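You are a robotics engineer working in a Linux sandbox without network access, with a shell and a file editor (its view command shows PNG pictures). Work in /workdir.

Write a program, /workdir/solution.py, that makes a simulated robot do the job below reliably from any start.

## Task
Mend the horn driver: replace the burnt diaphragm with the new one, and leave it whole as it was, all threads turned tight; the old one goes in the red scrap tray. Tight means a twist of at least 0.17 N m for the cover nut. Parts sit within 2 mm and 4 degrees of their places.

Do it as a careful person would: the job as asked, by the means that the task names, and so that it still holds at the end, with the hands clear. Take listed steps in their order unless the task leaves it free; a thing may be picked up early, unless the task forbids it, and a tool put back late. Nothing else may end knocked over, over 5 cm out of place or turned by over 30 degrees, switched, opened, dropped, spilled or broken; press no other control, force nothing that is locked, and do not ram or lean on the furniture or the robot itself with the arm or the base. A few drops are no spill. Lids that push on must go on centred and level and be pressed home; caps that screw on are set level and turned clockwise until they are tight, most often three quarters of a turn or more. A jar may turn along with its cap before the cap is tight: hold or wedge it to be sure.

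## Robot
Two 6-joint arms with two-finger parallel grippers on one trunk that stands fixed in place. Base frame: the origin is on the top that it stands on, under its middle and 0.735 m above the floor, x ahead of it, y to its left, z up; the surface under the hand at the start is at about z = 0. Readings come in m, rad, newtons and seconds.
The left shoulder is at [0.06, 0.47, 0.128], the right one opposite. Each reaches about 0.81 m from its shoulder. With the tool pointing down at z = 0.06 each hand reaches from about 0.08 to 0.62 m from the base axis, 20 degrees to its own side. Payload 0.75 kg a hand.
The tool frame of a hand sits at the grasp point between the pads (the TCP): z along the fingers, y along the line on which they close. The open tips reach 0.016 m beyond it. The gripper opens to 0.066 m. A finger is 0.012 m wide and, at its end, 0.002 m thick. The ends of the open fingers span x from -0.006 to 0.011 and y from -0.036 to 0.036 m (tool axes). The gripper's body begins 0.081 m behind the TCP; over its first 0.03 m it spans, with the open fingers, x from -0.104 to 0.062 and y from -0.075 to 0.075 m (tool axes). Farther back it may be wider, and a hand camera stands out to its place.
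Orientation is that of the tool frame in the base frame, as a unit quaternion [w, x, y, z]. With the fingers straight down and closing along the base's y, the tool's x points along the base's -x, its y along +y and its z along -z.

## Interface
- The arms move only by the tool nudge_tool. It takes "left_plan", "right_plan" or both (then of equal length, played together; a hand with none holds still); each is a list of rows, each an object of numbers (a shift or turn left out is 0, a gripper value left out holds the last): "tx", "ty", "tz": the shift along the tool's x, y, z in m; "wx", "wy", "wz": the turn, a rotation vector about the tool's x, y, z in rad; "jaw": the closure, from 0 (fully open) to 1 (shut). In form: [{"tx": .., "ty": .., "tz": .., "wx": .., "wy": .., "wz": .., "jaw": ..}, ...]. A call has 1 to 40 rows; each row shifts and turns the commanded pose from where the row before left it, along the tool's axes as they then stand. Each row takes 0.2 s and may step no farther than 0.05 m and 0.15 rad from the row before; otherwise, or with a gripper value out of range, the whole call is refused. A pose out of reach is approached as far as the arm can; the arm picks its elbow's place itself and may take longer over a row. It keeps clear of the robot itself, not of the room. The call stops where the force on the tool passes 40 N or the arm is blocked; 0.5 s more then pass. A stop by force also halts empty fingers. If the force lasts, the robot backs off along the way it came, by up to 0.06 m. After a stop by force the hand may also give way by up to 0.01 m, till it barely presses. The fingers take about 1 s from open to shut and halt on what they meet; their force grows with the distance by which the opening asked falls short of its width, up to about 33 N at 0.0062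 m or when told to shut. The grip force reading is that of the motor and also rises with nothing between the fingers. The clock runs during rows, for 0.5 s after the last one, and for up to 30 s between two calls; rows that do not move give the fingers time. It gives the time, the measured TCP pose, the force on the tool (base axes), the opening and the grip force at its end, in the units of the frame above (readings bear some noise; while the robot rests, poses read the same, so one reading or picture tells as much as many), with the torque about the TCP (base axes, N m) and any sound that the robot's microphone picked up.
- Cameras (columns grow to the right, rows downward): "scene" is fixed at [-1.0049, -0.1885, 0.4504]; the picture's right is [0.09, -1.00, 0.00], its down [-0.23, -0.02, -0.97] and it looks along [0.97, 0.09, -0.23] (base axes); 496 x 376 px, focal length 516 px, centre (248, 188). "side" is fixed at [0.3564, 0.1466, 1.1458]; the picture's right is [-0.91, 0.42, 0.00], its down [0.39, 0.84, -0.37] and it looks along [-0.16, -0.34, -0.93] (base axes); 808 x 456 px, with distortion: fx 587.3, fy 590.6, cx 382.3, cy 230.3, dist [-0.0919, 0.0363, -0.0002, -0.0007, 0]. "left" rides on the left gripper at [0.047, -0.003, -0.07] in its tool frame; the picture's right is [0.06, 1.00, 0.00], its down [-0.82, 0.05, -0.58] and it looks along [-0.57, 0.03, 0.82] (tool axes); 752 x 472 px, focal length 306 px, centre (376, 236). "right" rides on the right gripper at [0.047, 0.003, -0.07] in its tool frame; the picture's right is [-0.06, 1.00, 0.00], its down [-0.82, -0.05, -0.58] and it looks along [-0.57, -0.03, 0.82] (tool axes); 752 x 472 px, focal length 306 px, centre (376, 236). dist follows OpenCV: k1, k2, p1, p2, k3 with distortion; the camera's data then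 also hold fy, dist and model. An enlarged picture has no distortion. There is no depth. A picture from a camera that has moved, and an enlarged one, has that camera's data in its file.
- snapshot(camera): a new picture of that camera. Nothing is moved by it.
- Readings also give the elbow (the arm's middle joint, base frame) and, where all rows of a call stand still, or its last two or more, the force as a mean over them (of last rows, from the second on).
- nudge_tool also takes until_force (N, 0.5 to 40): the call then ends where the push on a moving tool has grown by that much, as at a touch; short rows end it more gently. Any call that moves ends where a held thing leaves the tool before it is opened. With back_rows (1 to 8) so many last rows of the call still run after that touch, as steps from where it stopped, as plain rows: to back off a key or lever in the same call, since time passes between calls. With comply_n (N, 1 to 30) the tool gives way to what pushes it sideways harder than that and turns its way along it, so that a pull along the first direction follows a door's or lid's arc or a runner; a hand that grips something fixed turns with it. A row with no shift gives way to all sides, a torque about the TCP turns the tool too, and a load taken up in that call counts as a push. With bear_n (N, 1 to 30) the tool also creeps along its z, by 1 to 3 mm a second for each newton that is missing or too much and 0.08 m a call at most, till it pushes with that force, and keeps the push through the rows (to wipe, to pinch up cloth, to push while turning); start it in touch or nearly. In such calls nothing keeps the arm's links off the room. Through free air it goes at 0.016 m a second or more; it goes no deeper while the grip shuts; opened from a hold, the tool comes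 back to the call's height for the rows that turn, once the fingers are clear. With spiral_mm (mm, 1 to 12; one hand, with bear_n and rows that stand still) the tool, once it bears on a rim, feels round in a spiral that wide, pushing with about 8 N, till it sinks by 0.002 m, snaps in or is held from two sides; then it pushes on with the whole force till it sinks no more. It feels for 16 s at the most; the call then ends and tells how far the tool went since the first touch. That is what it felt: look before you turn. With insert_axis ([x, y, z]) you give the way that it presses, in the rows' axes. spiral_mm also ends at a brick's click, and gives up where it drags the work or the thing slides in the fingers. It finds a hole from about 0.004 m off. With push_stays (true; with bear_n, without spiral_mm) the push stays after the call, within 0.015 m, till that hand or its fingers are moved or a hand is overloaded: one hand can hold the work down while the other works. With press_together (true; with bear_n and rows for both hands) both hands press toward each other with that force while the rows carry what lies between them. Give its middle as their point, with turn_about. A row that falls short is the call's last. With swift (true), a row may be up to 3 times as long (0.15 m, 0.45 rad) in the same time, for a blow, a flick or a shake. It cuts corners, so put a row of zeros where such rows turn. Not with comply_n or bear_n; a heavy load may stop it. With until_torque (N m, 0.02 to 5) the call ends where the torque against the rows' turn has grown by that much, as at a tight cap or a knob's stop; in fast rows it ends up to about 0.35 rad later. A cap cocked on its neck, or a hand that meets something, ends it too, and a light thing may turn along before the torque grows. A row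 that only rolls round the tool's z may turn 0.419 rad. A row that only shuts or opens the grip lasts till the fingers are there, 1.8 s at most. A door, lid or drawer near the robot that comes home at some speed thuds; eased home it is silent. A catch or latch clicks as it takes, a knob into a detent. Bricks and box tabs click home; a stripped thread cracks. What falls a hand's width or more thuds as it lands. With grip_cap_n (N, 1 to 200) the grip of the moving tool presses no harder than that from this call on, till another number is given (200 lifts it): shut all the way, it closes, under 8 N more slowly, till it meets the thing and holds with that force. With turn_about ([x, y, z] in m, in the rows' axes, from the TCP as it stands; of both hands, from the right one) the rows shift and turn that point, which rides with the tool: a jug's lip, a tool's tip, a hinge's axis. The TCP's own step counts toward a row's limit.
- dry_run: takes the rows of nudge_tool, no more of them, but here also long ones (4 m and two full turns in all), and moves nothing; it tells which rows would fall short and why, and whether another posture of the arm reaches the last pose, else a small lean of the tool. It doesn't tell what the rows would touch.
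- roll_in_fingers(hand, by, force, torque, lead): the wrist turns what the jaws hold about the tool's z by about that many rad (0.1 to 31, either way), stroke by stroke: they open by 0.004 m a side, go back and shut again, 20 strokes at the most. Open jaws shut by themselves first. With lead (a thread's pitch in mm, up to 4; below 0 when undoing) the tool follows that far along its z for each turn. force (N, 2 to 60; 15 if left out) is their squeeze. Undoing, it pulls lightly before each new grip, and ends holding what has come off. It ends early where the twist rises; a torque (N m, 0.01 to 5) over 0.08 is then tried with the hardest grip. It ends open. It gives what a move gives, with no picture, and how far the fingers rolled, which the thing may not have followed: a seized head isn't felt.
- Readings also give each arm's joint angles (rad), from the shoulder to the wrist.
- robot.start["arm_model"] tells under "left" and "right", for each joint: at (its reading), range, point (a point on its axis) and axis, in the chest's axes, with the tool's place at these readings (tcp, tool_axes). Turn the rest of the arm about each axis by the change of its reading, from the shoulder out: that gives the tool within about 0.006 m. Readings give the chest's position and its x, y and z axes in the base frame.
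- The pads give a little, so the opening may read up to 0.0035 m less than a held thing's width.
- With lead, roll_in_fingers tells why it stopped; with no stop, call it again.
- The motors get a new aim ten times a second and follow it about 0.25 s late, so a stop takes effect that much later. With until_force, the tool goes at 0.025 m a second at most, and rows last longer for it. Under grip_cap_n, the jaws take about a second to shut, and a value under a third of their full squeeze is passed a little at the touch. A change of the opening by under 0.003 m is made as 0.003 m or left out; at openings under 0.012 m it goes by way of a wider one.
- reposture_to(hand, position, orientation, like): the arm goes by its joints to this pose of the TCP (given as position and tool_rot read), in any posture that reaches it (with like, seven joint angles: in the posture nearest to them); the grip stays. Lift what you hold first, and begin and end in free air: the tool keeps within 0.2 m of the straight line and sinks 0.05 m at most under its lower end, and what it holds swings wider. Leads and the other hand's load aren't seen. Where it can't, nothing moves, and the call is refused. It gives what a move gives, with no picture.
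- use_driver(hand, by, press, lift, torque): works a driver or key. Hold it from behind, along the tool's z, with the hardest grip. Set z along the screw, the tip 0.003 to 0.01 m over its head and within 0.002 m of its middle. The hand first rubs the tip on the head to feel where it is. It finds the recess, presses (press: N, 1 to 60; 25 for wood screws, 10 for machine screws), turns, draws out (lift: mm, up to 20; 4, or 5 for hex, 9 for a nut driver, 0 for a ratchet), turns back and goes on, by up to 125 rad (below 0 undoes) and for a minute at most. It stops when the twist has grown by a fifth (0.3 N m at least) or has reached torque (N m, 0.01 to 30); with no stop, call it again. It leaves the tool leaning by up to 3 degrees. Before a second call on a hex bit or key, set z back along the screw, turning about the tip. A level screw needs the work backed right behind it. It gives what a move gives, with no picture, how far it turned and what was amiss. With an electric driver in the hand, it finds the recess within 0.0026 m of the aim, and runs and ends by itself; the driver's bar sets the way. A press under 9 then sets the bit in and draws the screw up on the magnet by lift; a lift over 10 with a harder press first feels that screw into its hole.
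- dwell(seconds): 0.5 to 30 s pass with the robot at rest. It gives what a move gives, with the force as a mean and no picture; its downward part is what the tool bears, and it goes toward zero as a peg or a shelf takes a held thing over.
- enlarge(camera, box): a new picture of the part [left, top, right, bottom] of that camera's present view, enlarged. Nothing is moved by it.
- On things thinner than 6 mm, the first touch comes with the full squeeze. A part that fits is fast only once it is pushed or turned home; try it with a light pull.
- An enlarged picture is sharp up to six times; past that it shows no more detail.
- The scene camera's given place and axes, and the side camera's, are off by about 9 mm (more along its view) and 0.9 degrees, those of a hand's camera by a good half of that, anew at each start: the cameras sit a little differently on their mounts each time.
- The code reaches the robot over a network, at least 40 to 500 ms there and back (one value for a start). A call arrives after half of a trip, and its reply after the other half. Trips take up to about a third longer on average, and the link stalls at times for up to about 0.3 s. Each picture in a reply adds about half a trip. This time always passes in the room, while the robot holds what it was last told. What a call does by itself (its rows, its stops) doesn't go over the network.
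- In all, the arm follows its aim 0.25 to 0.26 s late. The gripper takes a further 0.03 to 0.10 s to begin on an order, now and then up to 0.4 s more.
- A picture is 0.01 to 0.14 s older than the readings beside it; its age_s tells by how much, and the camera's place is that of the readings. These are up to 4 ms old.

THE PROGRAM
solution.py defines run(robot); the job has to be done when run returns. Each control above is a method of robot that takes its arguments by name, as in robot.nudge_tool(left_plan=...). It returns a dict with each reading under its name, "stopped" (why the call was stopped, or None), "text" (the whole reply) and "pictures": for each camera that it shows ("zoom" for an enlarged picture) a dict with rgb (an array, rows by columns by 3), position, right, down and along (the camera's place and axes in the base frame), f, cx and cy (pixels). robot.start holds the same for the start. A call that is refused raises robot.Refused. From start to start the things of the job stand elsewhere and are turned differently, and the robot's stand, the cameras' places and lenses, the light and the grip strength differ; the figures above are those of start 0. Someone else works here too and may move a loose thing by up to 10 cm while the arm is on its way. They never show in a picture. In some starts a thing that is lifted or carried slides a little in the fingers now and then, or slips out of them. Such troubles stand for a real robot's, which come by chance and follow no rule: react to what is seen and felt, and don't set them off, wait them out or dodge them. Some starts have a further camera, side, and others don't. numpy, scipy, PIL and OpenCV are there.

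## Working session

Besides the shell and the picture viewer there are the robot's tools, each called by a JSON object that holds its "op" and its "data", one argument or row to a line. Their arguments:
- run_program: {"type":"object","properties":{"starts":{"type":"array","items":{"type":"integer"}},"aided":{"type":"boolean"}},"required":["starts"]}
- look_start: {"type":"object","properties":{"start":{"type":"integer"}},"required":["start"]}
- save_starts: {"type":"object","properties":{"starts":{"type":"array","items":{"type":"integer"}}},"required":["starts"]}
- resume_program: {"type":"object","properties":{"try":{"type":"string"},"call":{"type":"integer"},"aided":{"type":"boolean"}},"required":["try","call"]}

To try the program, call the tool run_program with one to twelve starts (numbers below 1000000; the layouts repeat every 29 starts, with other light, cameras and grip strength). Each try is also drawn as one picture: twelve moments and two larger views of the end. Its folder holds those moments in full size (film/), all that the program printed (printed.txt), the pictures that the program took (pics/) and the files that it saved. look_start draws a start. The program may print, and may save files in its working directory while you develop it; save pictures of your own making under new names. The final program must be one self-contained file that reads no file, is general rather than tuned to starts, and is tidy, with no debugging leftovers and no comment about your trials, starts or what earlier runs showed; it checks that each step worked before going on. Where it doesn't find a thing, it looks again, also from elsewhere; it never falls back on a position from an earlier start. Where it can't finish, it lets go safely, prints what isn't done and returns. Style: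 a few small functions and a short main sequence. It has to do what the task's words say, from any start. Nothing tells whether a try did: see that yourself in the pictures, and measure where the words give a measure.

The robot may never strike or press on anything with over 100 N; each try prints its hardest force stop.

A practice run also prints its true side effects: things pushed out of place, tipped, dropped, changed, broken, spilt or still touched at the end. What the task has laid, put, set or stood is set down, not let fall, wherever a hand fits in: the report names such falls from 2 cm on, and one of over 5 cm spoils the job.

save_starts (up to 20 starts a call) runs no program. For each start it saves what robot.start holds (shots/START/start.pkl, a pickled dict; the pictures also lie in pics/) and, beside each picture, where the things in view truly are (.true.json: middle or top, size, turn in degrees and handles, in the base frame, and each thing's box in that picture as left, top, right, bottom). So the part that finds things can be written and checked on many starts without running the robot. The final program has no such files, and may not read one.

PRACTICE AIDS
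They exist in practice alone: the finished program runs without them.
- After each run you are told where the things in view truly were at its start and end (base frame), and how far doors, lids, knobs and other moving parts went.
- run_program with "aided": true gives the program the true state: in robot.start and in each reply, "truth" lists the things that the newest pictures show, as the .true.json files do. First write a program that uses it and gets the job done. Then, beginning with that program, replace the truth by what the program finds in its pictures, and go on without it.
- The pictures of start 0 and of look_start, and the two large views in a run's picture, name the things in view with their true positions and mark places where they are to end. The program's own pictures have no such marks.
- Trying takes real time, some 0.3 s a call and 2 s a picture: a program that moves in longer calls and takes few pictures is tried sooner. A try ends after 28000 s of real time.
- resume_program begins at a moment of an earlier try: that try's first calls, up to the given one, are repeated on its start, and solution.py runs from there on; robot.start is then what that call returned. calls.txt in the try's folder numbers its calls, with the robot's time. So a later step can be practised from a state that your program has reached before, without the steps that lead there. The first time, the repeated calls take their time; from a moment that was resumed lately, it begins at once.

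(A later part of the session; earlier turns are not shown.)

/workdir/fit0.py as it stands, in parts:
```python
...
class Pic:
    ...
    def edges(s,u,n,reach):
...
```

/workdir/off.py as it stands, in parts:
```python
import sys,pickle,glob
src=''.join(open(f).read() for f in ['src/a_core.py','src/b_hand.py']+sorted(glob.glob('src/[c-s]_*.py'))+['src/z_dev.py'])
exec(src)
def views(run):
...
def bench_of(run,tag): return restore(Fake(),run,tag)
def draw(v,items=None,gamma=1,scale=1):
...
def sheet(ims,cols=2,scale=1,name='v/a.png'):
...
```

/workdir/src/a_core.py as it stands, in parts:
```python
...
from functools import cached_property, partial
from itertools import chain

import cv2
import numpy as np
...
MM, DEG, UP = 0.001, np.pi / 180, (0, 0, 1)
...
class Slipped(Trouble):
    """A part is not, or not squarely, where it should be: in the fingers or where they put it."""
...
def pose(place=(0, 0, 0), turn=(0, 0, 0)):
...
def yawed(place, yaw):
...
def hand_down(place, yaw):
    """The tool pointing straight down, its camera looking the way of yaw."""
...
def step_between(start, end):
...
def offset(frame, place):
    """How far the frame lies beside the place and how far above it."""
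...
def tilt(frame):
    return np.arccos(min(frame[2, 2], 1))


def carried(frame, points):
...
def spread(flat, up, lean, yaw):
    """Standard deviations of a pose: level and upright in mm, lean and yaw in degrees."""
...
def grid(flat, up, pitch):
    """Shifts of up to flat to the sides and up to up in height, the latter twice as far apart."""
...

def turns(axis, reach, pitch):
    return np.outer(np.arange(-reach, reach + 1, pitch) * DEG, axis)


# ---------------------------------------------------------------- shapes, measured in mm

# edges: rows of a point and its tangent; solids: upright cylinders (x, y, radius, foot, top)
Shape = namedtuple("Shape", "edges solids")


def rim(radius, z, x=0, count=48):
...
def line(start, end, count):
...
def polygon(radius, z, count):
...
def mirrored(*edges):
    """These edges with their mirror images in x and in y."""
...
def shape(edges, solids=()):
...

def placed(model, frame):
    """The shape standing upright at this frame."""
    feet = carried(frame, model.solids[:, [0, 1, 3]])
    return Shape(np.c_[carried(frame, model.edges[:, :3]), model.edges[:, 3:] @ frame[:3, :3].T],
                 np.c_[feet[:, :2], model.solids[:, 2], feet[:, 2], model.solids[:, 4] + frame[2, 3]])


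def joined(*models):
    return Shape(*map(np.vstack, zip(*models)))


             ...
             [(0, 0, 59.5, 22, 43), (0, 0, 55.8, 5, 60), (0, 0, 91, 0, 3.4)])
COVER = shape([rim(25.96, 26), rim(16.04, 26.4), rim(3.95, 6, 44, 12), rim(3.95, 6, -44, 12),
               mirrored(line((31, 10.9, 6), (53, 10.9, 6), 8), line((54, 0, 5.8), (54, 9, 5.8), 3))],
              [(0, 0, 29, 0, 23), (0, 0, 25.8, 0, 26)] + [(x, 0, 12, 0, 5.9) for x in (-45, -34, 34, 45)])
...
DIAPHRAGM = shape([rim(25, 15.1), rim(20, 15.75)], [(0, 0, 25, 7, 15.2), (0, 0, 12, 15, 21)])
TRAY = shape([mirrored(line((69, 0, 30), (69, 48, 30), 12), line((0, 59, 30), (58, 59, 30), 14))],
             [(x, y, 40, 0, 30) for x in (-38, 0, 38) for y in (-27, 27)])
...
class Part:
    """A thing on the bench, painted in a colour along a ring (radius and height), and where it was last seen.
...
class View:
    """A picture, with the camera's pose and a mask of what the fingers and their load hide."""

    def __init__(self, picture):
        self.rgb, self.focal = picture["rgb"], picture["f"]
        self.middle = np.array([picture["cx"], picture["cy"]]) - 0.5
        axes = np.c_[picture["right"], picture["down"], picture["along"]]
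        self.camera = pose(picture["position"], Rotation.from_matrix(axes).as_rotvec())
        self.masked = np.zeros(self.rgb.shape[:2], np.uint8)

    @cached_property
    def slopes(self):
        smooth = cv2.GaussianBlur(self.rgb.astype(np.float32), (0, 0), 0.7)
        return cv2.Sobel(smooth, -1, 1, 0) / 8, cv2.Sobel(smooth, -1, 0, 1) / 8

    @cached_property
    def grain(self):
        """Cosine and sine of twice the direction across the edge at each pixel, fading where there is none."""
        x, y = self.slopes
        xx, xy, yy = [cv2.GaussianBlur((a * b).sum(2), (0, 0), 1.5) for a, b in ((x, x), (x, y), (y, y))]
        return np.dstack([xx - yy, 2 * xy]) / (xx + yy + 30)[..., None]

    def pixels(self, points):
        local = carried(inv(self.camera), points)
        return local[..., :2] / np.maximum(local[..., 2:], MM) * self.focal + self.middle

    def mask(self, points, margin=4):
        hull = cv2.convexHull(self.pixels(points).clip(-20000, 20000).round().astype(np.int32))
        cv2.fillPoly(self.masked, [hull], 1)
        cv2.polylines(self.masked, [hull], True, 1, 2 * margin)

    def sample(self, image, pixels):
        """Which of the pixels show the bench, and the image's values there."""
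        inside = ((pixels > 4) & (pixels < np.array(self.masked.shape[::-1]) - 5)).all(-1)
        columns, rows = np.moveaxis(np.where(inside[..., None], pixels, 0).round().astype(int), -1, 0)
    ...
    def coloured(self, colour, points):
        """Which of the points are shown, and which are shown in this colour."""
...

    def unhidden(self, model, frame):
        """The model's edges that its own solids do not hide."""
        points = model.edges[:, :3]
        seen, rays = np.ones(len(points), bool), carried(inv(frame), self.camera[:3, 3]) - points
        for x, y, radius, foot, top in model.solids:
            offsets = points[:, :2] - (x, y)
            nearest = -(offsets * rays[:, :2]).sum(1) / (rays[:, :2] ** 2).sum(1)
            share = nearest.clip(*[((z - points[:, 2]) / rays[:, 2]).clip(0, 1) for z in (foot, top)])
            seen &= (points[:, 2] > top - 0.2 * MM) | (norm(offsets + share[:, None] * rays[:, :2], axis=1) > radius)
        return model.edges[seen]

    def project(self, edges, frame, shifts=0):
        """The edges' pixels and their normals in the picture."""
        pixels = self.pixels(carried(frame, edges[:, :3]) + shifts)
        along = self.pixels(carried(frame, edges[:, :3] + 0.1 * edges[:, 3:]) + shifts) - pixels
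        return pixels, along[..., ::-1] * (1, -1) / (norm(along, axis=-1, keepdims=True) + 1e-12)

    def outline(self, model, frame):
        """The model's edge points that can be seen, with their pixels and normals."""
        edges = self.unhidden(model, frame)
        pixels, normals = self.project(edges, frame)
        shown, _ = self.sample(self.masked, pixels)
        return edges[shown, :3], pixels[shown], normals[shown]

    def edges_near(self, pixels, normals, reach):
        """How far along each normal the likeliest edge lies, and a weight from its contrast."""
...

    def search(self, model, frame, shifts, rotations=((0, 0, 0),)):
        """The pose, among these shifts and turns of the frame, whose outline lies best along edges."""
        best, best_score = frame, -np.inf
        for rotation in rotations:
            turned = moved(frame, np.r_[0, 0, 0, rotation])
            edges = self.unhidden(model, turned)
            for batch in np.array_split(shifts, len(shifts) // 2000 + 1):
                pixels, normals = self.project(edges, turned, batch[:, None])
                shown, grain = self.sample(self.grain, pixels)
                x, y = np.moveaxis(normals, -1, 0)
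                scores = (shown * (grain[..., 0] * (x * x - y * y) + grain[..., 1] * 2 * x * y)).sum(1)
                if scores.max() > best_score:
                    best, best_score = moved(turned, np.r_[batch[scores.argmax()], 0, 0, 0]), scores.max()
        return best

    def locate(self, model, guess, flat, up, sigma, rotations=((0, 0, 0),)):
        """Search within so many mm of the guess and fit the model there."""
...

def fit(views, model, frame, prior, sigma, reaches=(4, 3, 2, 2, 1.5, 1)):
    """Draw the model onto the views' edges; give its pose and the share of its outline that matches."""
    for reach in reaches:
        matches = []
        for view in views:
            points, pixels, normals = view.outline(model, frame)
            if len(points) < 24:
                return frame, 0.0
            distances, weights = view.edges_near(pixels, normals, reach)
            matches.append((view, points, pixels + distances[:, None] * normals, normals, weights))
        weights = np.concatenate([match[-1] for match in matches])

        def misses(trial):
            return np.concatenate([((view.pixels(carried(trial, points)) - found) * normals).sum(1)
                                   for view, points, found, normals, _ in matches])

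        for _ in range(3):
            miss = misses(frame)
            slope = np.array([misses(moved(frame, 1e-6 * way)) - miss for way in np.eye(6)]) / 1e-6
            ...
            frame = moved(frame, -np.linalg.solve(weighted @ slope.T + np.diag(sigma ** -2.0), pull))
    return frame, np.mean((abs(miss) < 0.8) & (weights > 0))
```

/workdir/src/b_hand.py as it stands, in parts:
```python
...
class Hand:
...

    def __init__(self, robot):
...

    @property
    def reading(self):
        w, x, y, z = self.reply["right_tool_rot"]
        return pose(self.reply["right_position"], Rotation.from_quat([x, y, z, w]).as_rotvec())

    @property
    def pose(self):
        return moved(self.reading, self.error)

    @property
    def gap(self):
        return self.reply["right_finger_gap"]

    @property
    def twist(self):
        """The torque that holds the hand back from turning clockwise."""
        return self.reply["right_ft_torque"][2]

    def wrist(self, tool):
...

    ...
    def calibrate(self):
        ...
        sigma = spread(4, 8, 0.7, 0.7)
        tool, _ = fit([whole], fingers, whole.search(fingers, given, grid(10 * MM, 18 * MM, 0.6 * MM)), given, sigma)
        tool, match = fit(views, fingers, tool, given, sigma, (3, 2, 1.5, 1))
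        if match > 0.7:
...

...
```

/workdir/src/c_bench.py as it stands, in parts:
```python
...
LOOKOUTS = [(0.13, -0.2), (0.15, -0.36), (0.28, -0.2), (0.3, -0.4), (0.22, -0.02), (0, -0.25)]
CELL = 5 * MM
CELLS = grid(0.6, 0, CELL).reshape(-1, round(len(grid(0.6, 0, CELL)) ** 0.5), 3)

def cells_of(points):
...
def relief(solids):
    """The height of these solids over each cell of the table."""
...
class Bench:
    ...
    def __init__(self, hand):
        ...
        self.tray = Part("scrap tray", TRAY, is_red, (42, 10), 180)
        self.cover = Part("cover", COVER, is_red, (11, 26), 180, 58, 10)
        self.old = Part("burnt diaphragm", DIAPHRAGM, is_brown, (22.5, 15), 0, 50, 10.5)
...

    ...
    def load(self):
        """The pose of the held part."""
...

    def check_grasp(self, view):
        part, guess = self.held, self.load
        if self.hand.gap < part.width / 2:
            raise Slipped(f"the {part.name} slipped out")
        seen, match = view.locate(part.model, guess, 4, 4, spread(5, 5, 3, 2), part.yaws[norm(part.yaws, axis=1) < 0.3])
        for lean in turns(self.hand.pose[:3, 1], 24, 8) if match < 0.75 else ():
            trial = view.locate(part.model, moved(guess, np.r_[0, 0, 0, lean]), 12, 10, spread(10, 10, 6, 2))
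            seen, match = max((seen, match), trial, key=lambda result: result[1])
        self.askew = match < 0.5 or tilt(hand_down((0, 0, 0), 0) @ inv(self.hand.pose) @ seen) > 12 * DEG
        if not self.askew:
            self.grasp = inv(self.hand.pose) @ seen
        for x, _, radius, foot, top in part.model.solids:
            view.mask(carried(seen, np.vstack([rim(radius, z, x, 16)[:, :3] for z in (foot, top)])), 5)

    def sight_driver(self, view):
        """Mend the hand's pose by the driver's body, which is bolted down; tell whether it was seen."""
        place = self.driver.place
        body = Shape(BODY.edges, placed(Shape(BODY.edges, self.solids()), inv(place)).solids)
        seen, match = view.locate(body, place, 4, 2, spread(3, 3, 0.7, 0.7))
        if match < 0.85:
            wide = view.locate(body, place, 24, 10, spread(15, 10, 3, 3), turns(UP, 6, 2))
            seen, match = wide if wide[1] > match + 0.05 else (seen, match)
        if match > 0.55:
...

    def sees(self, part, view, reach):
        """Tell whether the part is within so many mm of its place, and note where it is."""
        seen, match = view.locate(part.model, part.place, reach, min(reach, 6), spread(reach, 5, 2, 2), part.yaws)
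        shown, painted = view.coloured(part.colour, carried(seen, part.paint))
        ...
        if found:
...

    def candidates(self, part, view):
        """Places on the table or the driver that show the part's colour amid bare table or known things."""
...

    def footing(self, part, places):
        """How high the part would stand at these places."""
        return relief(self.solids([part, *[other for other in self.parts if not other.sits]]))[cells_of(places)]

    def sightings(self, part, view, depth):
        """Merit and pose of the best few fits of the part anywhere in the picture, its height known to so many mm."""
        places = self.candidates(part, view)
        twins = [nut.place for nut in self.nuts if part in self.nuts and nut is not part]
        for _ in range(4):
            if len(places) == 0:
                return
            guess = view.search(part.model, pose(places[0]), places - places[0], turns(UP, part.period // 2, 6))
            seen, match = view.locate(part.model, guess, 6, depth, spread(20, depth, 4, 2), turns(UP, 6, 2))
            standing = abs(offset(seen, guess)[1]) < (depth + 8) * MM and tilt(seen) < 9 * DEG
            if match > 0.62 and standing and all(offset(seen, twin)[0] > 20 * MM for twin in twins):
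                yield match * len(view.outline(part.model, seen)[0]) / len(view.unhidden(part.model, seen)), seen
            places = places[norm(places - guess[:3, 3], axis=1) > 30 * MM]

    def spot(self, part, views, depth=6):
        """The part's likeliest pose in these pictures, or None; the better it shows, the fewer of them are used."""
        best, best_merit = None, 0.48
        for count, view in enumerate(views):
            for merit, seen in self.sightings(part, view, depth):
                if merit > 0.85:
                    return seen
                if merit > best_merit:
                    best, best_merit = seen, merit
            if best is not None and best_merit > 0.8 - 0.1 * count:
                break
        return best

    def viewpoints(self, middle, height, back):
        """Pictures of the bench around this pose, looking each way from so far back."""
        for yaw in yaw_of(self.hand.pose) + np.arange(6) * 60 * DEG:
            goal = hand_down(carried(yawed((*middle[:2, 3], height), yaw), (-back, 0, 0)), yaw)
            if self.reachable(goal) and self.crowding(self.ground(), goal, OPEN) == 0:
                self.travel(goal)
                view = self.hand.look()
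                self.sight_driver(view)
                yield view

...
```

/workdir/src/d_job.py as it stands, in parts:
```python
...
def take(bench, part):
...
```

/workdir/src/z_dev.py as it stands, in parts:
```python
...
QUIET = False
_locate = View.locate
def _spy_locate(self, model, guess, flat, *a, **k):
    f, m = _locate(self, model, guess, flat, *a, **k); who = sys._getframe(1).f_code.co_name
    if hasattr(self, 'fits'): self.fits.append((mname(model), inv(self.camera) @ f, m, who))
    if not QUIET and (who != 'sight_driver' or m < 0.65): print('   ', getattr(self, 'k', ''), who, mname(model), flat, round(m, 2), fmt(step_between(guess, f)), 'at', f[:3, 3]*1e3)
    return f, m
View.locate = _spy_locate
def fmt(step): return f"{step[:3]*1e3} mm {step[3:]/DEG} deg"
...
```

```bash
cd /workdir && python3 - <<'E'
def sub(f,a,b):
    s=open(f).read(); assert a in s,(f,a); open(f,'w').write(s.replace(a,b))
f='src/a_core.py'
s=open(f).read()
i=s.index('def placed(model, frame)'); j=s.index('def joined')
s=s[:i]+'''def placed(model, frame):
    """The shape at this frame; solids that lean give way to upright ones around them."""
    x, y, radius, foot, top = model.solids.T
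    middles, half = carried(frame, np.c_[x, y, (foot + top) / 2]), (top - foot) / 2
    rise = half * abs(frame[2, 2]) + radius * np.sin(tilt(frame))
    return Shape(np.c_[carried(frame, model.edges[:, :3]), model.edges[:, 3:] @ frame[:3, :3].T],
                 np.c_[middles[:, :2], np.hypot(radius, half * np.sin(tilt(frame))), middles[:, 2:] + np.c_[-rise, rise]])


'''+s[j:]
s=s.replace('return np.arccos(min(frame[2, 2], 1))','return np.arccos(frame[2, 2].clip(-1, 1))')
i=s.index('    def unhidden'); j=s.index('    def project')
s=s[:i]+'''    def unhidden(self, model, frame):
        """The model's edges that its own solids do not hide."""
        points, solids = model.edges[:, :3], model.solids[:, None] + np.array([0, 0, -0.4, 0.2, -0.2]) * MM
        rays, offsets = carried(inv(frame), self.camera[:3, 3]) - points, points[:, :2] - solids[..., :2]
        enter, leave = np.sort([(solids[..., end] - points[:, 2]) / rays[:, 2] for end in (3, 4)], 0).clip(0, 1)
        nearest = (-(offsets * rays[:, :2]).sum(2) / (rays[:, :2] ** 2).sum(1)).clip(enter, leave)
        hidden = (enter < leave) & (norm(offsets + nearest[..., None] * rays[:, :2], axis=2) < solids[..., 2])
        return model.edges[~hidden.any(0)]

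'''+s[j:]
open(f,'w').write(s)
E
cat > /tmp/dims.py <<'E'
exec(open('off.py').read()); QUIET=True
data=pickle.load(open('/tmp/dropdata.pkl','rb'))
G={'nut':([('poly13',polygon(12.55,13,12)),('hole13',rim(3.17,13,count=24)),('poly5',polygon(12.55,5,12)),('hole0',rim(3.17,0,count=24)),('boss0',rim(6.5,0,count=24)),('boss5',rim(6.5,5,count=24))],[(0,0,12.4,5,13),(0,0,6.5,0,5)],13),
 'cover':([('top',rim(25.96,26)),('red',rim(16.04,26.4)),('ch',rim(29,23)),('out0',rim(29,0)),('in0',rim(26,0)),('h6',np.vstack([rim(3.95,6,x,12) for x in (44,-44)])),('h0',np.vstack([rim(3.95,0,x,12) for x in (44,-44)])),
   ('side6',mirrored(line((31,10.9,6),(53,10.9,6),8))),('end6',mirrored(line((54,0,5.8),(54,9,5.8),3))),('side0',mirrored(line((31,11,0),(53,11,0),8))),('end0',mirrored(line((54,0,0),(54,9,0),3)))],[(0,0,29,0,23),(0,0,26,0,26)]+[(x,0,11,0,6) for x in (-43,-32,32,43)],26),
 'dia':([('o15',rim(25,15.1)),('i15',rim(20,15.75)),('o7',rim(25,7)),('c0',rim(17,0)),('c7',rim(17,7))],[(0,0,25,7,15.2),(0,0,17,0,7),(0,0,12,15,21)],22)}
from collections import defaultdict
res=defaultdict(list)
for d in data:
    key='dia' if 'dia' in d['name'] else d['name']; groups,sol,h=G[key]; t=d['t']
    if t[2] not in (0,180): continue
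    model=shape([g for _,g in groups],sol); V=views(d['run'])
    for k in d['ks'][-2:] if t[2] else []:
        v=V[k]; best=None
        for yaw in ([0] if key=='dia' else np.arange(0,30,10) if key=='nut' else [0]):
            g=yawed(t[0],(t[1]+yaw)*DEG)@pose(turn=(t[2]*DEG,0,0))@pose((0,0,-h/2*MM))
            r=v.locate(model,g,10,6,spread(10,6,3,3),turns(UP,6,3))
            if best is None or r[1]>best[1]: best=r
        f,m=best; print(d['run'],k,key,round(m,2),fmt(step_between(g,f)))
        if m<0.45: continue
        for name,e in groups:
            p,px,nr=v.outline(Shape(e*MM,model.solids),f)
            if len(p)<3: continue
            dist,w=v.edges_near(px,nr,2)
            out=p*(1,1,0); out[:,0]-= np.sign(p[:,0])*0.044*(name in('h6','h0'))
            if name.startswith('side'): out[:,0]=0
            if name.startswith('end'): out[:,1]=0
            out/=norm(out,axis=1,keepdims=True)
            jr=((v.pixels(carried(f,p+out*MM))-px)*nr).sum(1); jz=((v.pixels(carried(f,p+(0,0,MM)))-px)*nr).sum(1)
            res[key,name].append(np.c_[dist,w,jr,jz])
for key,R in res.items():
    R=np.vstack(R); w=R[:,1]*(abs(R[:,0])<2.5); A=R[:,2:]*np.sqrt(w)[:,None]
    print(key,len(R),'found',round(np.mean(w>0),2),'dr,dz',np.linalg.lstsq(A,R[:,0]*np.sqrt(w),rcond=None)[0],'dr only',round((A[:,0]@(R[:,0]*np.sqrt(w)))/(A[:,0]@A[:,0]+1e-9),2))
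E
python3 /tmp/dims.py
```

```text
022_start11 187 nut 0.68 [ 0.9  -0.41 -0.28] mm [  0.05  -1.53 -23.4 ] deg
022_start11 191 nut 0.61 [-0.42  0.16  0.54] mm [-2.41 -3.38 -5.37] deg
022_start11 278 nut 0.54 [-0.62  2.88  5.91] mm [-0.76 -0.96 -6.18] deg
022_start11 282 nut 0.7 [-0.16 -0.53  1.47] mm [ -0.43  -3.34 -10.6 ] deg
022_start11 311 cover 0.79 [ 1.48  1.19 -7.97] mm [ 0.01 -0.31  0.35] deg
022_start11 314 cover 0.08 [10.5 -1.2 -6.2] mm [-0.06 -0.16  0.81] deg
022_start11 343 dia 0.77 [ 1.05 -0.3   0.94] mm [0.37 0.66 5.99] deg
022_start11 347 dia 0.64 [ 1.45 -1.04  0.17] mm [-0.02  0.4   3.  ] deg
022_start12 292 dia 0.85 [14.27 -7.91 -3.82] mm [-0.2  -0.47  3.  ] deg
022_start12 295 dia 0.34 [ 9.78 -1.08  3.63] mm [-0.45  1.    6.  ] deg
022_start13 134 nut 0.74 [ 1.76 -2.82  1.74] mm [-1.08 -0.32 -0.54] deg
022_start13 137 nut 0.74 [ 1.53 -1.52 -0.16] mm [ 0.51  0.32 -4.19] deg
022_start13 220 nut 0.56 [-2.08 -0.76  4.33] mm [-1.05 -1.72 -3.94] deg
022_start13 223 nut 0.56 [ 0.35 -0.89 -1.28] mm [-5.33 -4.47 -6.21] deg
022_start13 278 cover 0.73 [-0.52 -2.57 -3.57] mm [ 0.16 -0.17  0.3 ] deg
022_start13 281 cover 0.73 [-0.31 -2.38 -1.83] mm [-0.36 -0.43  0.3 ] deg
022_start13 336 dia 0.81 [-0.33 -2.32  0.01] mm [0.69 1.42 0.  ] deg
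022_start13 340 dia 0.75 [-0.16 -1.96  2.13] mm [ 0.87  0.54 -6.  ] deg
022_start14 303 cover 0.86 [-0.45  0.56 -2.71] mm [ 0.04  0.24 -0.04] deg
022_start14 306 cover 0.77 [ 0.64 -2.04 -1.82] mm [-0.55  0.   -0.32] deg
022_start14 424 dia 0.83 [-6.91 -2.47 -3.35] mm [ 0.95  1.08 -3.  ] deg
022_start14 427 dia 0.79 [-4.23 -3.71 -0.83] mm [ 0.89  0.15 -6.  ] deg
022_start15 212 nut 0.84 [0.07 3.93 2.4 ] mm [-0.7  -0.85 -3.33] deg
022_start15 216 nut 0.67 [ 0.83  1.72 -0.64] mm [-1.17 -2.85 -4.89] deg
022_start15 441 dia 0.78 [ 4.11  2.9  -2.39] mm [ 0.62  0.24 -3.01] deg
022_start15 444 dia 0.81 [ 4.91  1.95 -1.31] mm [0.32 0.59 3.01] deg
022_start16 112 nut 0.91 [5.39 0.04 0.39] mm [ -0.59   0.81 -26.97] deg
022_start16 115 nut 0.0 [7.84 1.12 2.24] mm [  0.  -0. -26.] deg
022_start16 177 nut 0.84 [ 6.5   0.66 -1.92] mm [ 1.1  -1.54 -6.68] deg
022_start16 182 nut 0.76 [ 3.95 -2.66 -2.42] mm [-1.06 -1.41 -3.58] deg
022_start16 353 dia 0.9 [ 6.    0.94 -0.57] mm [ 1.34 -1.32 -3.  ] deg
022_start16 356 dia 0.75 [ 4.16 -2.39 -0.71] mm [ 0.05 -0.46 -6.  ] deg
022_start17 370 cover 0.76 [-6.87 -2.24  5.84] mm [-0.24  0.46 -0.7 ] deg
022_start17 373 cover 0.75 [-6.86 -1.15  4.14] mm [-0.83 -1.03 -0.24] deg
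022_start17 474 dia 0.73 [ 15.58   8.24 -13.3 ] mm [-2.    0.62  5.99] deg
022_start17 477 dia 0.41 [ 9.67 10.53  1.2 ] mm [ 1.42  3.46 -2.99] deg
022_start17 510 dia 0.75 [-1.17  2.85  0.13] mm [4.41 0.07 2.99] deg
022_start17 513 dia 0.86 [-2.16  3.85 -2.25] mm [ 4.28 -0.12  5.99] deg
022_start19 90 nut 0.79 [ 0.08 -2.9   0.19] mm [  0.37  -0.03 -13.54] deg
022_start19 95 nut 0.75 [ 0.13 -4.48  1.66] mm [-1.99  0.76 -6.36] deg
022_start19 157 nut 0.61 [-7.62 -2.63  4.46] mm [-1.38 -1.02 -9.43] deg
022_start19 161 nut 0.68 [-2.01  0.31 -1.4 ] mm [-2.94 -5.78 -5.37] deg
022_start19 309 dia 0.75 [-2.53 -1.04 -2.76] mm [ 3.03  1.69 -2.96] deg
022_start19 313 dia 0.75 [-2.14 -3.57 -0.95] mm [ 0.34  0.47 -6.  ] deg
022_start20 106 nut 0.9 [-0.22 11.71 -0.47] mm [ 0.28 -0.72 -5.72] deg
022_start20 109 nut 0.84 [-7.21 12.02 -0.13] mm [  0.19   1.7  -28.45] deg
022_start21 131 nut 0.88 [ 3.88 -7.77 -0.6 ] mm [ 0.12  0.51 -3.19] deg
022_start21 134 nut 0.74 [ 6.33 -9.01 -0.31] mm [ 0.58  0.75 -6.15] deg
022_start21 410 dia 0.82 [ 3.2  -8.62  0.12] mm [ 1.55  1.06 -3.09] deg
022_start21 413 dia 0.65 [  6.42 -11.47   0.7 ] mm [ 1.9   4.02 -0.  ] deg
022_start8 191 nut 0.91 [  1.22 -10.6    0.31] mm [ 0.12 -0.64 -3.59] deg
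022_start8 195 nut 0.82 [  0.35 -11.49   2.16] mm [-0.27  0.76 -4.25] deg
022_start8 446 cover 0.86 [-1.31 -5.31 -0.66] mm [ 0.09  0.47 -1.36] deg
022_start8 450 cover 0.79 [ 2.09 -5.    0.36] mm [-0.75 -0.41 -2.55] deg
022_start8 581 dia 0.83 [ 2.69 -5.94  0.82] mm [1.57 1.2  6.03] deg
022_start8 586 dia 0.82 [ 3.08 -8.49  1.2 ] mm [-0.21 -0.33  0.  ] deg
022_start9 183 nut 0.81 [-5.44  0.6  -0.71] mm [-0.13  0.59 -6.97] deg
022_start9 187 nut 0.67 [-3.38 -1.81  0.57] mm [  2.44   0.48 -10.9 ] deg
022_start9 310 cover 0.88 [-7.85 -0.91  1.04] mm [-0.15 -0.04 -0.64] deg
022_start9 313 cover 0.82 [-4.28  3.35  1.71] mm [ 0.6  -0.77 -1.47] deg
022_start9 398 dia 0.7 [-4.98 -6.91  1.1 ] mm [4.48 2.95 0.05] deg
022_start9 401 dia 0.69 [-4.07 -5.55  2.21] mm [ 3.71 -0.4  -5.99] deg
('nut', 'poly13') 610 found 0.78 dr,dz [-0.24  0.53] dr only -0.17
('nut', 'poly5') 1200 found 0.99 dr,dz [-0.02 -0.22] dr only -0.01
('nut', 'hole0') 600 found 1.0 dr,dz [-0.27  0.19] dr only -0.27
('nut', 'boss0') 600 found 0.77 dr,dz [0.28 0.21] dr only 0.29
('nut', 'boss5') 354 found 0.85 dr,dz [ 0.02 -0.6 ] dr only -0.07
('cover', 'ch') 152 found 0.78 dr,dz [-0.12  0.4 ] dr only -0.09
('cover', 'out0') 528 found 0.77 dr,dz [0.07 0.1 ] dr only 0.05
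('cover', 'in0') 528 found 0.98 dr,dz [-0.05 -0.04] dr only -0.04
('cover', 'h0') 247 found 0.92 dr,dz [-0.18  0.09] dr only -0.18
('cover', 'side6') 211 found 0.94 dr,dz [ 0.33 -1.68] dr only 0.36
('cover', 'end6') 53 found 0.85 dr,dz [ 0.28 -1.18] dr only 0.28
('cover', 'side0') 335 found 0.98 dr,dz [0.01 0.72] dr only -0.05
('cover', 'end0') 112 found 1.0 dr,dz [0.18 0.28] dr only 0.12
('dia', 'o15') 461 found 0.92 dr,dz [-0.13 -0.46] dr only -0.18
('dia', 'o7') 1056 found 0.98 dr,dz [0.08 0.35] dr only 0.04
('dia', 'c0') 1056 found 0.97 dr,dz [0.12 0.09] dr only 0.11
('dia', 'c7') 522 found 0.94 dr,dz [0.12 0.93] dr only 0.24
```

```bash
cd /workdir && python3 - <<'E'
f='src/a_core.py'
s=open(f).read()
def between(a,b,new):
    global s
    i=s.index(a); j=s.index(b,i) if b else len(s); s=s[:i]+new+s[j:]
def sub(a,b):
    global s
    assert a in s,a; s=s.replace(a,b)
between('COVER = shape(','TRAY = shape(','''COVER = shape([rim(16.04, 26.4), rim(25.96, 26), rim(29, 23), rim(29, 0), rim(26, 0),
               *[rim(3.9, z, x, 8) for x in (-44, 44) for z in (0, 6)],
               mirrored(*[line((31, 10.9, z), (53, 10.9, z), 8) for z in (0.5, 6)],
                        *[line((54, 0, z), (54, 9, z), 3) for z in (0.3, 5.8)])],
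              [(0, 0, 29, 0, 23), (0, 0, 26, 0, 26)] + [(x, 0, 11, 0.3, 6) for x in (-43, -32, 32, 43)])
NUT = shape([rim(3.17, 13, count=24), polygon(12.55, 13, 12), polygon(12.55, 4.4, 12),
             rim(6.7, 0, count=16), rim(3, 0, count=24)], [(0, 0, 12.4, 4.4, 13), (0, 0, 6.5, 0, 13)])
DIAPHRAGM = shape([rim(20, 15.75), rim(25, 15.1), rim(25, 7.3), rim(17.1, 0)],
                  [(0, 0, 25, 7.3, 15.1), (0, 0, 17, 0, 15), (0, 0, 12, 15, 22)])
''')
sub('''def turns(axis, reach, pitch):
    return np.outer(np.arange(-reach, reach + 1, pitch) * DEG, axis)
''','''def turns(axis, reach, pitch):
    """Turns about the axis by up to so many degrees either way."""
    return [pose(turn=np.multiply(axis, angle * DEG)) for angle in np.arange(-reach, reach + 1, pitch)]


def tumbles(pitch):
    """Turns that point the z axis every way, about so many degrees apart."""
    return [yawed((0, 0, 0), yaw) @ pose(turn=(0, lean, 0)) for lean in np.arange(0, 181, pitch) * DEG
            for yaw in np.linspace(-np.pi, np.pi, int(360 / pitch * np.sin(lean)) + 1, endpoint=False)]
''')
between('    @property\n    def yaws','    @property\n    def sits','''    @property
    def spins(self):
        return turns(UP, self.period // 2, 3)

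    @property
    def core(self):
        """The shape without what sticks out of the round part that the fingers take."""
        near = norm(self.model.edges[:, :2], axis=1) < self.width / 2 + MM
        return Shape(self.model.edges[near], self.model.solids) if self.width else self.model

    def lying(self, attitude, spot):
        """The pose in which the part, turned like this, has its middle over the spot and rests on it."""
        top = self.model.solids[:, 4].max()
        lowest = carried(attitude, np.r_[self.core.edges[:, :3], [(0, 0, 0), (0, 0, top)]])[:, 2].min()
        return pose(spot - np.r_[attitude[:2, 2] * top / 2, lowest]) @ attitude

''')
between('    def __init__(self, picture):\n        self.rgb','    def pixels','''    def __init__(self, picture):
        self.rgb, self.focal = picture["rgb"], picture["f"]
        self.middle = np.array([picture["cx"], picture["cy"]]) - 0.5
        axes = np.c_[picture["right"], picture["down"], picture["along"]]
        self.camera = pose(picture["position"], Rotation.from_matrix(axes).as_rotvec())
        self.masked = np.zeros(self.rgb.shape[:2], np.uint8)

    def shrunk(self, scale):
        small = View.__new__(View)
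        small.rgb, small.masked = [cv2.resize(image, None, fx=scale, fy=scale, interpolation=cv2.INTER_AREA)
                                   for image in (self.rgb, self.masked)]
        small.focal, small.middle, small.camera = self.focal * scale, (self.middle + 0.5) * scale - 0.5, self.camera
        return small

    @cached_property
    def slopes(self):
        smooth = cv2.GaussianBlur(self.rgb.astype(np.float32), (0, 0), 0.7)
        return cv2.Sobel(smooth, -1, 1, 0) / 8, cv2.Sobel(smooth, -1, 0, 1) / 8

    @cached_property
    def grain(self):
        """Cosine and sine of twice the direction across the edge at each pixel, fading where there is none."""
        x, y = self.slopes
        xx, xy, yy = [cv2.GaussianBlur((a * b).sum(2), (0, 0), 1.5) for a, b in ((x, x), (x, y), (y, y))]
        return np.dstack([xx - yy, 2 * xy]) * ((self.masked == 0) / (xx + yy + 30))[..., None]

    def scale(self, point):
        """Pixels to the metre at this point."""
        return self.focal / max(carried(inv(self.camera), point)[2], 30 * MM)

''')
sub('''        cv2.polylines(self.masked, [hull], True, 1, 2 * margin)
''','''        cv2.polylines(self.masked, [hull], True, 1, 2 * margin)
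        vars(self).pop("grain", None)
''')
between('    def project','    def outline','''    def project(self, edges, frame):
        """The edges' pixels and their normals in the picture."""
        pixels = self.pixels(carried(frame, edges[:, :3]))
        along = self.pixels(carried(frame, edges[:, :3] + 0.1 * edges[:, 3:])) - pixels
        return pixels, along[:, ::-1] * (1, -1) / (norm(along, axis=1, keepdims=True) + 1e-12)

''')
between('    def search','def fit(','''    def best_shift(self, model, frame, shifts):
        """How well the model's outline lies along edges at the best of these shifts of the frame, and that pose."""
        edges = self.unhidden(model, frame)
        x, y = self.project(edges, frame)[1].T
        points = carried(inv(self.camera) @ frame, edges[:, :3]).astype(np.float32)
        right, down, along = points.T[:, None] + (shifts @ self.camera[:3, :3]).T[..., None].astype(np.float32)
        maps = [way * (self.focal / along.clip(MM)) + float(middle) for way, middle in zip((right, down), self.middle)]
        grain = cv2.remap(self.grain, *maps, cv2.INTER_NEAREST).reshape(len(shifts), -1)
        scores = grain @ np.c_[x * x - y * y, 2 * x * y].ravel().astype(np.float32) / np.sqrt(len(edges))
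        return scores.max(), pose(shifts[scores.argmax()]) @ frame

    def search(self, model, frames, shifts):
        batches = np.array_split(shifts, len(shifts) // 5000 + 1)
        return max((self.best_shift(model, frame, batch) for frame in frames for batch in batches), key=itemgetter(0))[1]

    def locate(self, model, guess, flat, up, sigma, spins=(np.eye(4),)):
        """Search within so many mm of the guess and fit the model there; give the share that matches and the pose."""
        pitch = 2.5 * norm((guess - self.camera)[:3, 3]) / self.focal
        start = self.search(model, [guess], grid(flat * MM, up * MM, pitch))
        start = self.search(model, [start @ spin for spin in spins], grid(pitch, 0, pitch))
        return fit([self], model, start, start, sigma)


''')
sub('give its pose and the share of its outline that matches','give the share of its outline that matches, and its pose')
sub('return frame, 0.0','return 0.0, frame')
sub('return frame, np.mean((abs(miss) < 0.8) & (weights > 0))','return np.mean((abs(miss) < 0.8) & (weights > 0)), frame')
sub('from itertools import chain\n','from itertools import chain\nfrom operator import itemgetter\n')
open(f,'w').write(s)

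f='src/b_hand.py'; s=open(f).read()
sub('''        tool, _ = fit([whole], fingers, whole.search(fingers, given, grid(10 * MM, 18 * MM, 0.6 * MM)), given, sigma)
        tool, match = fit(''','''        _, tool = fit([whole], fingers, whole.search(fingers, [given], grid(10 * MM, 18 * MM, 0.6 * MM)), given, sigma)
        match, tool = fit(''')
open(f,'w').write(s)
f='src/z_dev.py'; s=open(f).read()
sub('f, m = _locate(','m, f = _locate('); sub('''f[:3, 3]*1e3)
    return f, m''','''f[:3, 3]*1e3)
    return m, f''')
open(f,'w').write(s)

f='src/c_bench.py'; s=open(f).read()
between('    def check_grasp','    def sight_driver','''    def check_grasp(self, view):
        part, guess = self.held, self.load
        if self.hand.gap < part.width - 8 * MM:
            raise Slipped(f"the {part.name} slipped out")
        spins = turns(UP, min(part.period // 2, 15), 3)
        match, seen = view.locate(part.model, guess, 4, 4, spread(5, 5, 3, 2), spins)
        for lean in turns(inv(self.grasp)[:3, 1], 32, 8) if match < 0.65 else ():
            trial = view.locate(part.model, guess @ lean, 12, 10, spread(10, 10, 6, 2), spins)
            match, seen = trial if trial[0] > match + 0.05 else (match, seen)
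        if match > 0.45:
            self.grasp = inv(self.hand.pose) @ seen
        self.askew = match <= 0.45 or tilt(hand_down((0, 0, 0), 0) @ self.grasp) > 12 * DEG
        for x, _, radius, foot, top in part.model.solids:
            view.mask(carried(seen, np.vstack([rim(radius, z, x, 16)[:, :3] for z in (foot, top)])), 7)

''')
sub('seen, match = view.locate(body','match, seen = view.locate(body')
sub('seen, match = wide if wide[1] > match + 0.05 else (seen, match)','match, seen = wide if wide[0] > match + 0.05 else (match, seen)')
sub('seen, match = view.locate(part.model, part.place, reach, min(reach, 6), spread(reach, 5, 2, 2), part.yaws)','match, seen = view.locate(part.model, part.place, reach, min(reach, 6), spread(reach, 5, 2, 2), part.spins)')
between('    def candidates','    def viewpoints','''    def footing(self, part, places):
        """How high the part would stand at these places."""
        return relief(self.solids([part, *[other for other in self.parts if not other.sits]]))[cells_of(places)]

    def candidates(self, part, view):
        """Places on the table or the driver that show the part's colour amid bare table or known things."""
        places = grid(0.35, 0, max(part.width / 16, 1.5 * MM) if part.width else 2.5 * MM) + (*view.camera[:2, 3], 0)
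        places[:, 2] = self.footing(part, places)
        places = places[view.coloured(part.colour, places[:, None] + part.paint)[1].mean(1) > 0.45]
        around = places[:, None] + rim(part.radius + 12 * MM, 0, count=12)[:, :3]
        shown, bare = view.coloured(is_table, around)
        known = shown & (relief(self.solids([part]))[cells_of(around)] > 0)
        return places[(bare | known).sum(1) > 0.4 * shown.sum(1)]

    def hunches(self, part, view):
        """Rough poses of the part at its candidate places, the likeliest first, each with a picture to match."""
        places, core, found = self.candidates(part, view), part.core, []
        tiles = places[:, :2] // (30 * MM) @ (1000, 1)
        for tile in np.unique(tiles):
            spots = places[tiles == tile]
            middle = spots.mean(0)
            small = view.shrunk(min(SMALL / (part.width or part.radius) / view.scale(middle), 1))
            found += [(*small.best_shift(core, part.lying(attitude, middle), spots - middle), small)
                      for attitude in (tumbles(15) if part.width else turns(UP, 90, 6))]
        found.sort(key=itemgetter(0), reverse=True)
        while found:
            _, best, small = found[0]
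            yield best, small
            found = [other for other in found
                     if offset(other[1], best)[0] > part.radius or other[1][:3, 2] @ best[:3, 2] < 0.85]

    def sightings(self, part, view, depth):
        """Merit and pose of the best few fits of the part anywhere in the picture, its height known to so many mm."""
        twins = [nut.place for nut in self.nuts if part in self.nuts and nut is not part]
        sigma = spread(20, depth, 8 if part.width else 4, 4)
        for guess, small in islice(self.hunches(part, view), 12 if part.width else 4):
            _, seen = small.locate(part.model, guess, 3, depth, sigma, part.spins)
            match, seen = view.locate(part.model, seen, 2, 0, sigma, part.spins)
            if abs(offset(seen, guess)[1]) < (depth + 12) * MM and all(offset(seen, twin)[0] > 15 * MM for twin in twins):
                yield match * len(view.outline(part.model, seen)[0]) / len(view.unhidden(part.model, seen)), seen

    def spot(self, part, views, depth=6):
        """The part's likeliest pose in these pictures, or None; the better it shows, the fewer of them are used."""
        merit, best = 0.48, None
        for count, view in enumerate(views):
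            merit, best = max([(merit, best), *self.sightings(part, view, depth)], key=itemgetter(0))
            if best is not None and merit > 0.75 - 0.1 * count:
                break
        return best

''')
sub('CELL = 5 * MM\n','SMALL = 32                                                # pixels across a part, when all the bench is searched\nCELL = 5 * MM\n')
sub('Part("cover", COVER, is_red, (11, 26)','Part("cover", COVER, is_metal, (20, 20)')
open(f,'w').write(s)
f='src/a_core.py'; s=open(f).read(); sub('from itertools import chain\n','from itertools import chain, islice\n'); open(f,'w').write(s)
E
cat > /tmp/gs.py <<'E'
exec(open('off.py').read()); QUIET=True
cv2.setNumThreads(1)
for a in sys.argv[3:]: exec(a)
data=pickle.load(open('/tmp/dropdata.pkl','rb'))
sel=[d for d in data if sys.argv[1] in d['name']]
out=[]; tot=0
for d in sel[::int(sys.argv[2])]:
    t=d['t']; V=views(d['run']); b=bench_of(d['run'],d['n']); tr=np.array(t[0])
    parts=[p for p in b.parts if d['name'] in p.name]; part=min(parts,key=lambda p:norm(p.place[:2,3]-tr[:2]))
    part.place=yawed((0.5,0.5,0),0)
    for k in d['ks'][-3:]:
        v=V[k]; px=v.pixels(tr)
        if not v.sample(v.masked,px[None])[0][0]: continue
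        t0=time.process_time(); S=list(b.sightings(part,v,6)); dt=time.process_time()-t0; tot+=dt
        h=part.model.solids[:,4].max()
        def good(f):
            c=carried(f,(0,0,h/2)); return norm(c-tr)<0.022 and norm(v.pixels(c)-px)/v.scale(tr)<0.02 and abs(tilt(f)/DEG-t[2])<13
        g=max([m for m,f in S if good(f)],default=0); w,wf=max([(m,f) for m,f in S if not good(f)],key=itemgetter(0),default=(0,np.eye(4)))
        out.append((g,w,t[2]))
        if g<w+0.05 or g<0.55: print(d['run'][9:],k,'tilt',t[2],'z',t[3][0],'dist',round(norm(tr-v.camera[:3,3])*1e3),'good',round(g,2),'wrong',round(w,2),'tilt',round(tilt(wf)/DEG),'off',round(norm(carried(wf,(0,0,h/2))-tr)*1e3),round(dt,1),'s',flush=True)
out=np.array(out); print(len(out),'views; right',np.sum((out[:,0]>out[:,1])&(out[:,0]>0.48)),'wrong>0.6',np.sum((out[:,0]<out[:,1])&(out[:,1]>0.6)),'good pct',np.percentile(out[:,0],[10,25,50,75]),'wrong pct',np.percentile(out[:,1],[50,75,90,100]),'cpu/view',tot/len(out))
E
(timeout 560 python3 /tmp/gs.py nut 1 > /tmp/o1.txt 2>&1 &) ; timeout 280 python3 /tmp/gs.py cover 1; timeout 280 python3 /tmp/gs.py dia 1; cat /tmp/o1.txt
```

```text
Traceback (most recent call last):
  File "/tmp/gs.py", line 14, in <module>
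    t0=time.process_time(); S=list(b.sightings(part,v,6)); dt=time.process_time()-t0; tot+=dt
                              ~~~~^^^^^^^^^^^^^^^^^^^^^^^
  File "<string>", line 695, in sightings
  File "<string>", line 682, in hunches
  File "<string>", line 363, in best_shift
cv2.error: OpenCV(4.12.0) /io/opencv/modules/imgproc/src/imgwarp.cpp:1821: error: (-215:Assertion failed) ((map1.type() == CV_32FC2 || map1.type() == CV_16SC2) && map2.empty()) || (map1.type() == CV_32FC1 && map2.type() == CV_32FC1) in function 'remap'

Traceback (most recent call last):
  File "/tmp/gs.py", line 14, in <module>
    t0=time.process_time(); S=list(b.sightings(part,v,6)); dt=time.process_time()-t0; tot+=dt
                              ~~~~^^^^^^^^^^^^^^^^^^^^^^^
  File "<string>", line 695, in sightings
  File "<string>", line 682, in hunches
  File "<string>", line 363, in best_shift
cv2.error: OpenCV(4.12.0) /io/opencv/modules/imgproc/src/imgwarp.cpp:1821: error: (-215:Assertion failed) ((map1.type() == CV_32FC2 || map1.type() == CV_16SC2) && map2.empty()) || (map1.type() == CV_32FC1 && map2.type() == CV_32FC1) in function 'remap'
```

```bash
cd /workdir && pkill -f gs.py; python3 - <<'E'
f='src/a_core.py'; s=open(f).read()
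a=s.index('        points = carried(inv(self.camera) @ frame'); b=s.index('        return scores.max()')
s=s[:a]+'''        points, moves = np.float32(carried(inv(self.camera) @ frame, edges[:, :3])), np.float32(shifts @ self.camera[:3, :3])
        right, down, along = points.T[:, None] + moves.T[..., None]
        zoom, middle = np.float32(self.focal) / along.clip(np.float32(MM)), np.float32(self.middle)
        grain = cv2.remap(self.grain, right * zoom + middle[0], down * zoom + middle[1], cv2.INTER_NEAREST)
        scores = grain.reshape(len(shifts), -1) @ np.float32(np.c_[x * x - y * y, 2 * x * y]).ravel() / np.sqrt(len(x))
'''+s[b:]
open(f,'w').write(s)
E
export OMP_NUM_THREADS=1 OPENBLAS_NUM_THREADS=1; (timeout 560 python3 /tmp/gs.py nut 1 > /tmp/o1.txt 2>&1 &) ; timeout 280 python3 /tmp/gs.py cover 1; timeout 280 python3 /tmp/gs.py dia 1; cat /tmp/o1.txt
```

```text
11 314 tilt 180 z 0.0 dist 154 good 0 wrong 0.76 tilt 179 off 55 21.0 s
13 281 tilt 180 z 0.0 dist 140 good 0.7 wrong 0.69 tilt 25 off 300 18.0 s
14 278 tilt 0 z 0.0 dist 263 good 0.78 wrong 0.75 tilt 149 off 222 55.0 s
14 300 tilt 180 z 0.0 dist 264 good 0 wrong 0.68 tilt 148 off 296 50.6 s
11 343 tilt 180 z 0.0 dist 274 good 0 wrong 0.7 tilt 34 off 273 12.6 s
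11 428 tilt 0 z 0.0 dist 274 good 0 wrong 0 tilt 0 off 162 0.4 s
12 289 tilt 180 z 0.0 dist 265 good 0.82 wrong 0.87 tilt 67 off 125 8.6 s
12 295 tilt 180 z 0.0 dist 150 good 0.76 wrong 0.72 tilt 133 off 92 6.2 s
13 333 tilt 180 z 0.0 dist 264 good 0.77 wrong 0.73 tilt 167 off 5 4.0 s
14 421 tilt 180 z 0.0 dist 264 good 0.74 wrong 0.73 tilt 167 off 8 8.9 s
11 103 tilt 0 z 0.0 dist 276 good 0 wrong 1.0 tilt 41 off 137 53.0 s
11 130 tilt 0 z 0.086 dist 205 good 0 wrong 0.91 tilt 104 off 103 44.1 s
11 151 tilt 0 z 0.0 dist 277 good 0 wrong 0.97 tilt 82 off 172 40.8 s
11 183 tilt 180 z 0.0 dist 277 good 0.77 wrong 0.79 tilt 66 off 105 55.4 s
11 187 tilt 180 z 0.0 dist 277 good 0 wrong 0.92 tilt 131 off 139 40.7 s
11 191 tilt 180 z 0.0 dist 152 good 0.7 wrong 0.81 tilt 133 off 85 40.4 s
11 276 tilt 180 z 0.0 dist 276 good 0 wrong 0.81 tilt 44 off 166 65.7 s
11 278 tilt 180 z 0.0 dist 274 good 0 wrong 0.83 tilt 41 off 160 45.0 s
11 282 tilt 180 z 0.0 dist 152 good 0.76 wrong 0.83 tilt 61 off 37 23.6 s
12 86 tilt 0 z 0.086 dist 197 good 0 wrong 1.0 tilt 69 off 253 48.4 s
12 112 tilt 90 z -0.005 dist 267 good 0 wrong 0.89 tilt 94 off 32 25.8 s
12 115 tilt 90 z -0.005 dist 265 good 0 wrong 0.93 tilt 82 off 51 30.1 s
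```

```bash
cd /workdir && pkill -f gs.py; cat > /tmp/gv.py <<'E'
exec(open('off.py').read()); QUIET=True
data=pickle.load(open('/tmp/dropdata.pkl','rb')); ims=[]
for a in sys.argv[1:]:
    st,k=a.split(':'); k=int(k); d=[d for d in data if d['run']=='022_start'+st and k in d['ks']][0]
    V=views(d['run']); b=bench_of(d['run'],d['n']); tr=np.array(d['t'][0]); v=V[k]
    part=min([p for p in b.parts if d['name'] in p.name],key=lambda p:norm(p.place[:2,3]-tr[:2])); part.place=yawed((0.5,0.5,0),0)
    t0=time.process_time(); c=b.candidates(part,v); t1=time.process_time()
    S=sorted(b.sightings(part,v,6),key=itemgetter(0),reverse=True)[:5]; print(a,d['t'],len(c),round(t1-t0,1),round(time.process_time()-t1,1),[(round(m,2),round(tilt(f)/DEG)) for m,f in S])
    im=draw(v,[(part.model,f) for m,f in S],gamma=0.8)
    for p in v.pixels(c[::3]).round().astype(int):
        if 0<=p[0]<752 and 0<=p[1]<472: im[p[1],p[0]]=(0,128,255)
    cv2.circle(im,tuple(map(int,v.pixels(tr))),30,(255,255,255),1); ims.append(im)
sheet(ims,2)
E
export OMP_NUM_THREADS=1; python3 /tmp/gv.py 11:103 11:282 12:86 14:300 11:343 12:289
```

```text
11:103 ([0.093, -0.118, 0.007], -56.0, 0, [0.0, 0.013]) 13891 2.8 45.5 [(np.float64(1.0), 41), (np.float64(0.99), 41), (np.float64(0.72), 63), (np.float64(0.72), 62), (np.float64(0.65), 98)]
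11:282 ([0.138, -0.2, 0.007], -152.0, 180, [0.0, 0.013]) 11679 1.0 25.9 [(np.float64(0.83), 61), (np.float64(0.83), 148), (np.float64(0.76), 176), (np.float64(0.72), 56), (np.float64(0.65), 46)]
12:86 ([0.139, -0.05, 0.093], -108.0, 0, [0.086, 0.099]) 20942 0.7 53.5 [(np.float64(1.0), 69), (np.float64(1.0), 69), (np.float64(0.89), 110), (np.float64(0.79), 110), (np.float64(0.75), 44)]
14:300 ([0.098, -0.242, 0.013], -99.0, 180, [0.0, 0.026]) 4300 0.2 48.1 [(np.float64(0.68), 148), (np.float64(0.66), 149), (np.float64(0.59), 88), (np.float64(0.44), 43), (np.float64(0.41), 103)]
11:343 ([0.054, -0.2, 0.011], -15.0, 180, [0.0, 0.023]) 1011 0.2 11.4 [(np.float64(0.7), 34), (np.float64(0.63), 110), (np.float64(0.61), 12), (np.float64(0.6), 74), (np.float64(0.58), 74)]
12:289 ([-0.188, -0.193, 0.011], 39.0, 180, [0.0, 0.023]) 598 0.3 8.6 [(np.float64(0.87), 67), (np.float64(0.82), 176), (np.float64(0.81), 168), (np.float64(0.78), 177), (np.float64(0.75), 114)]
```

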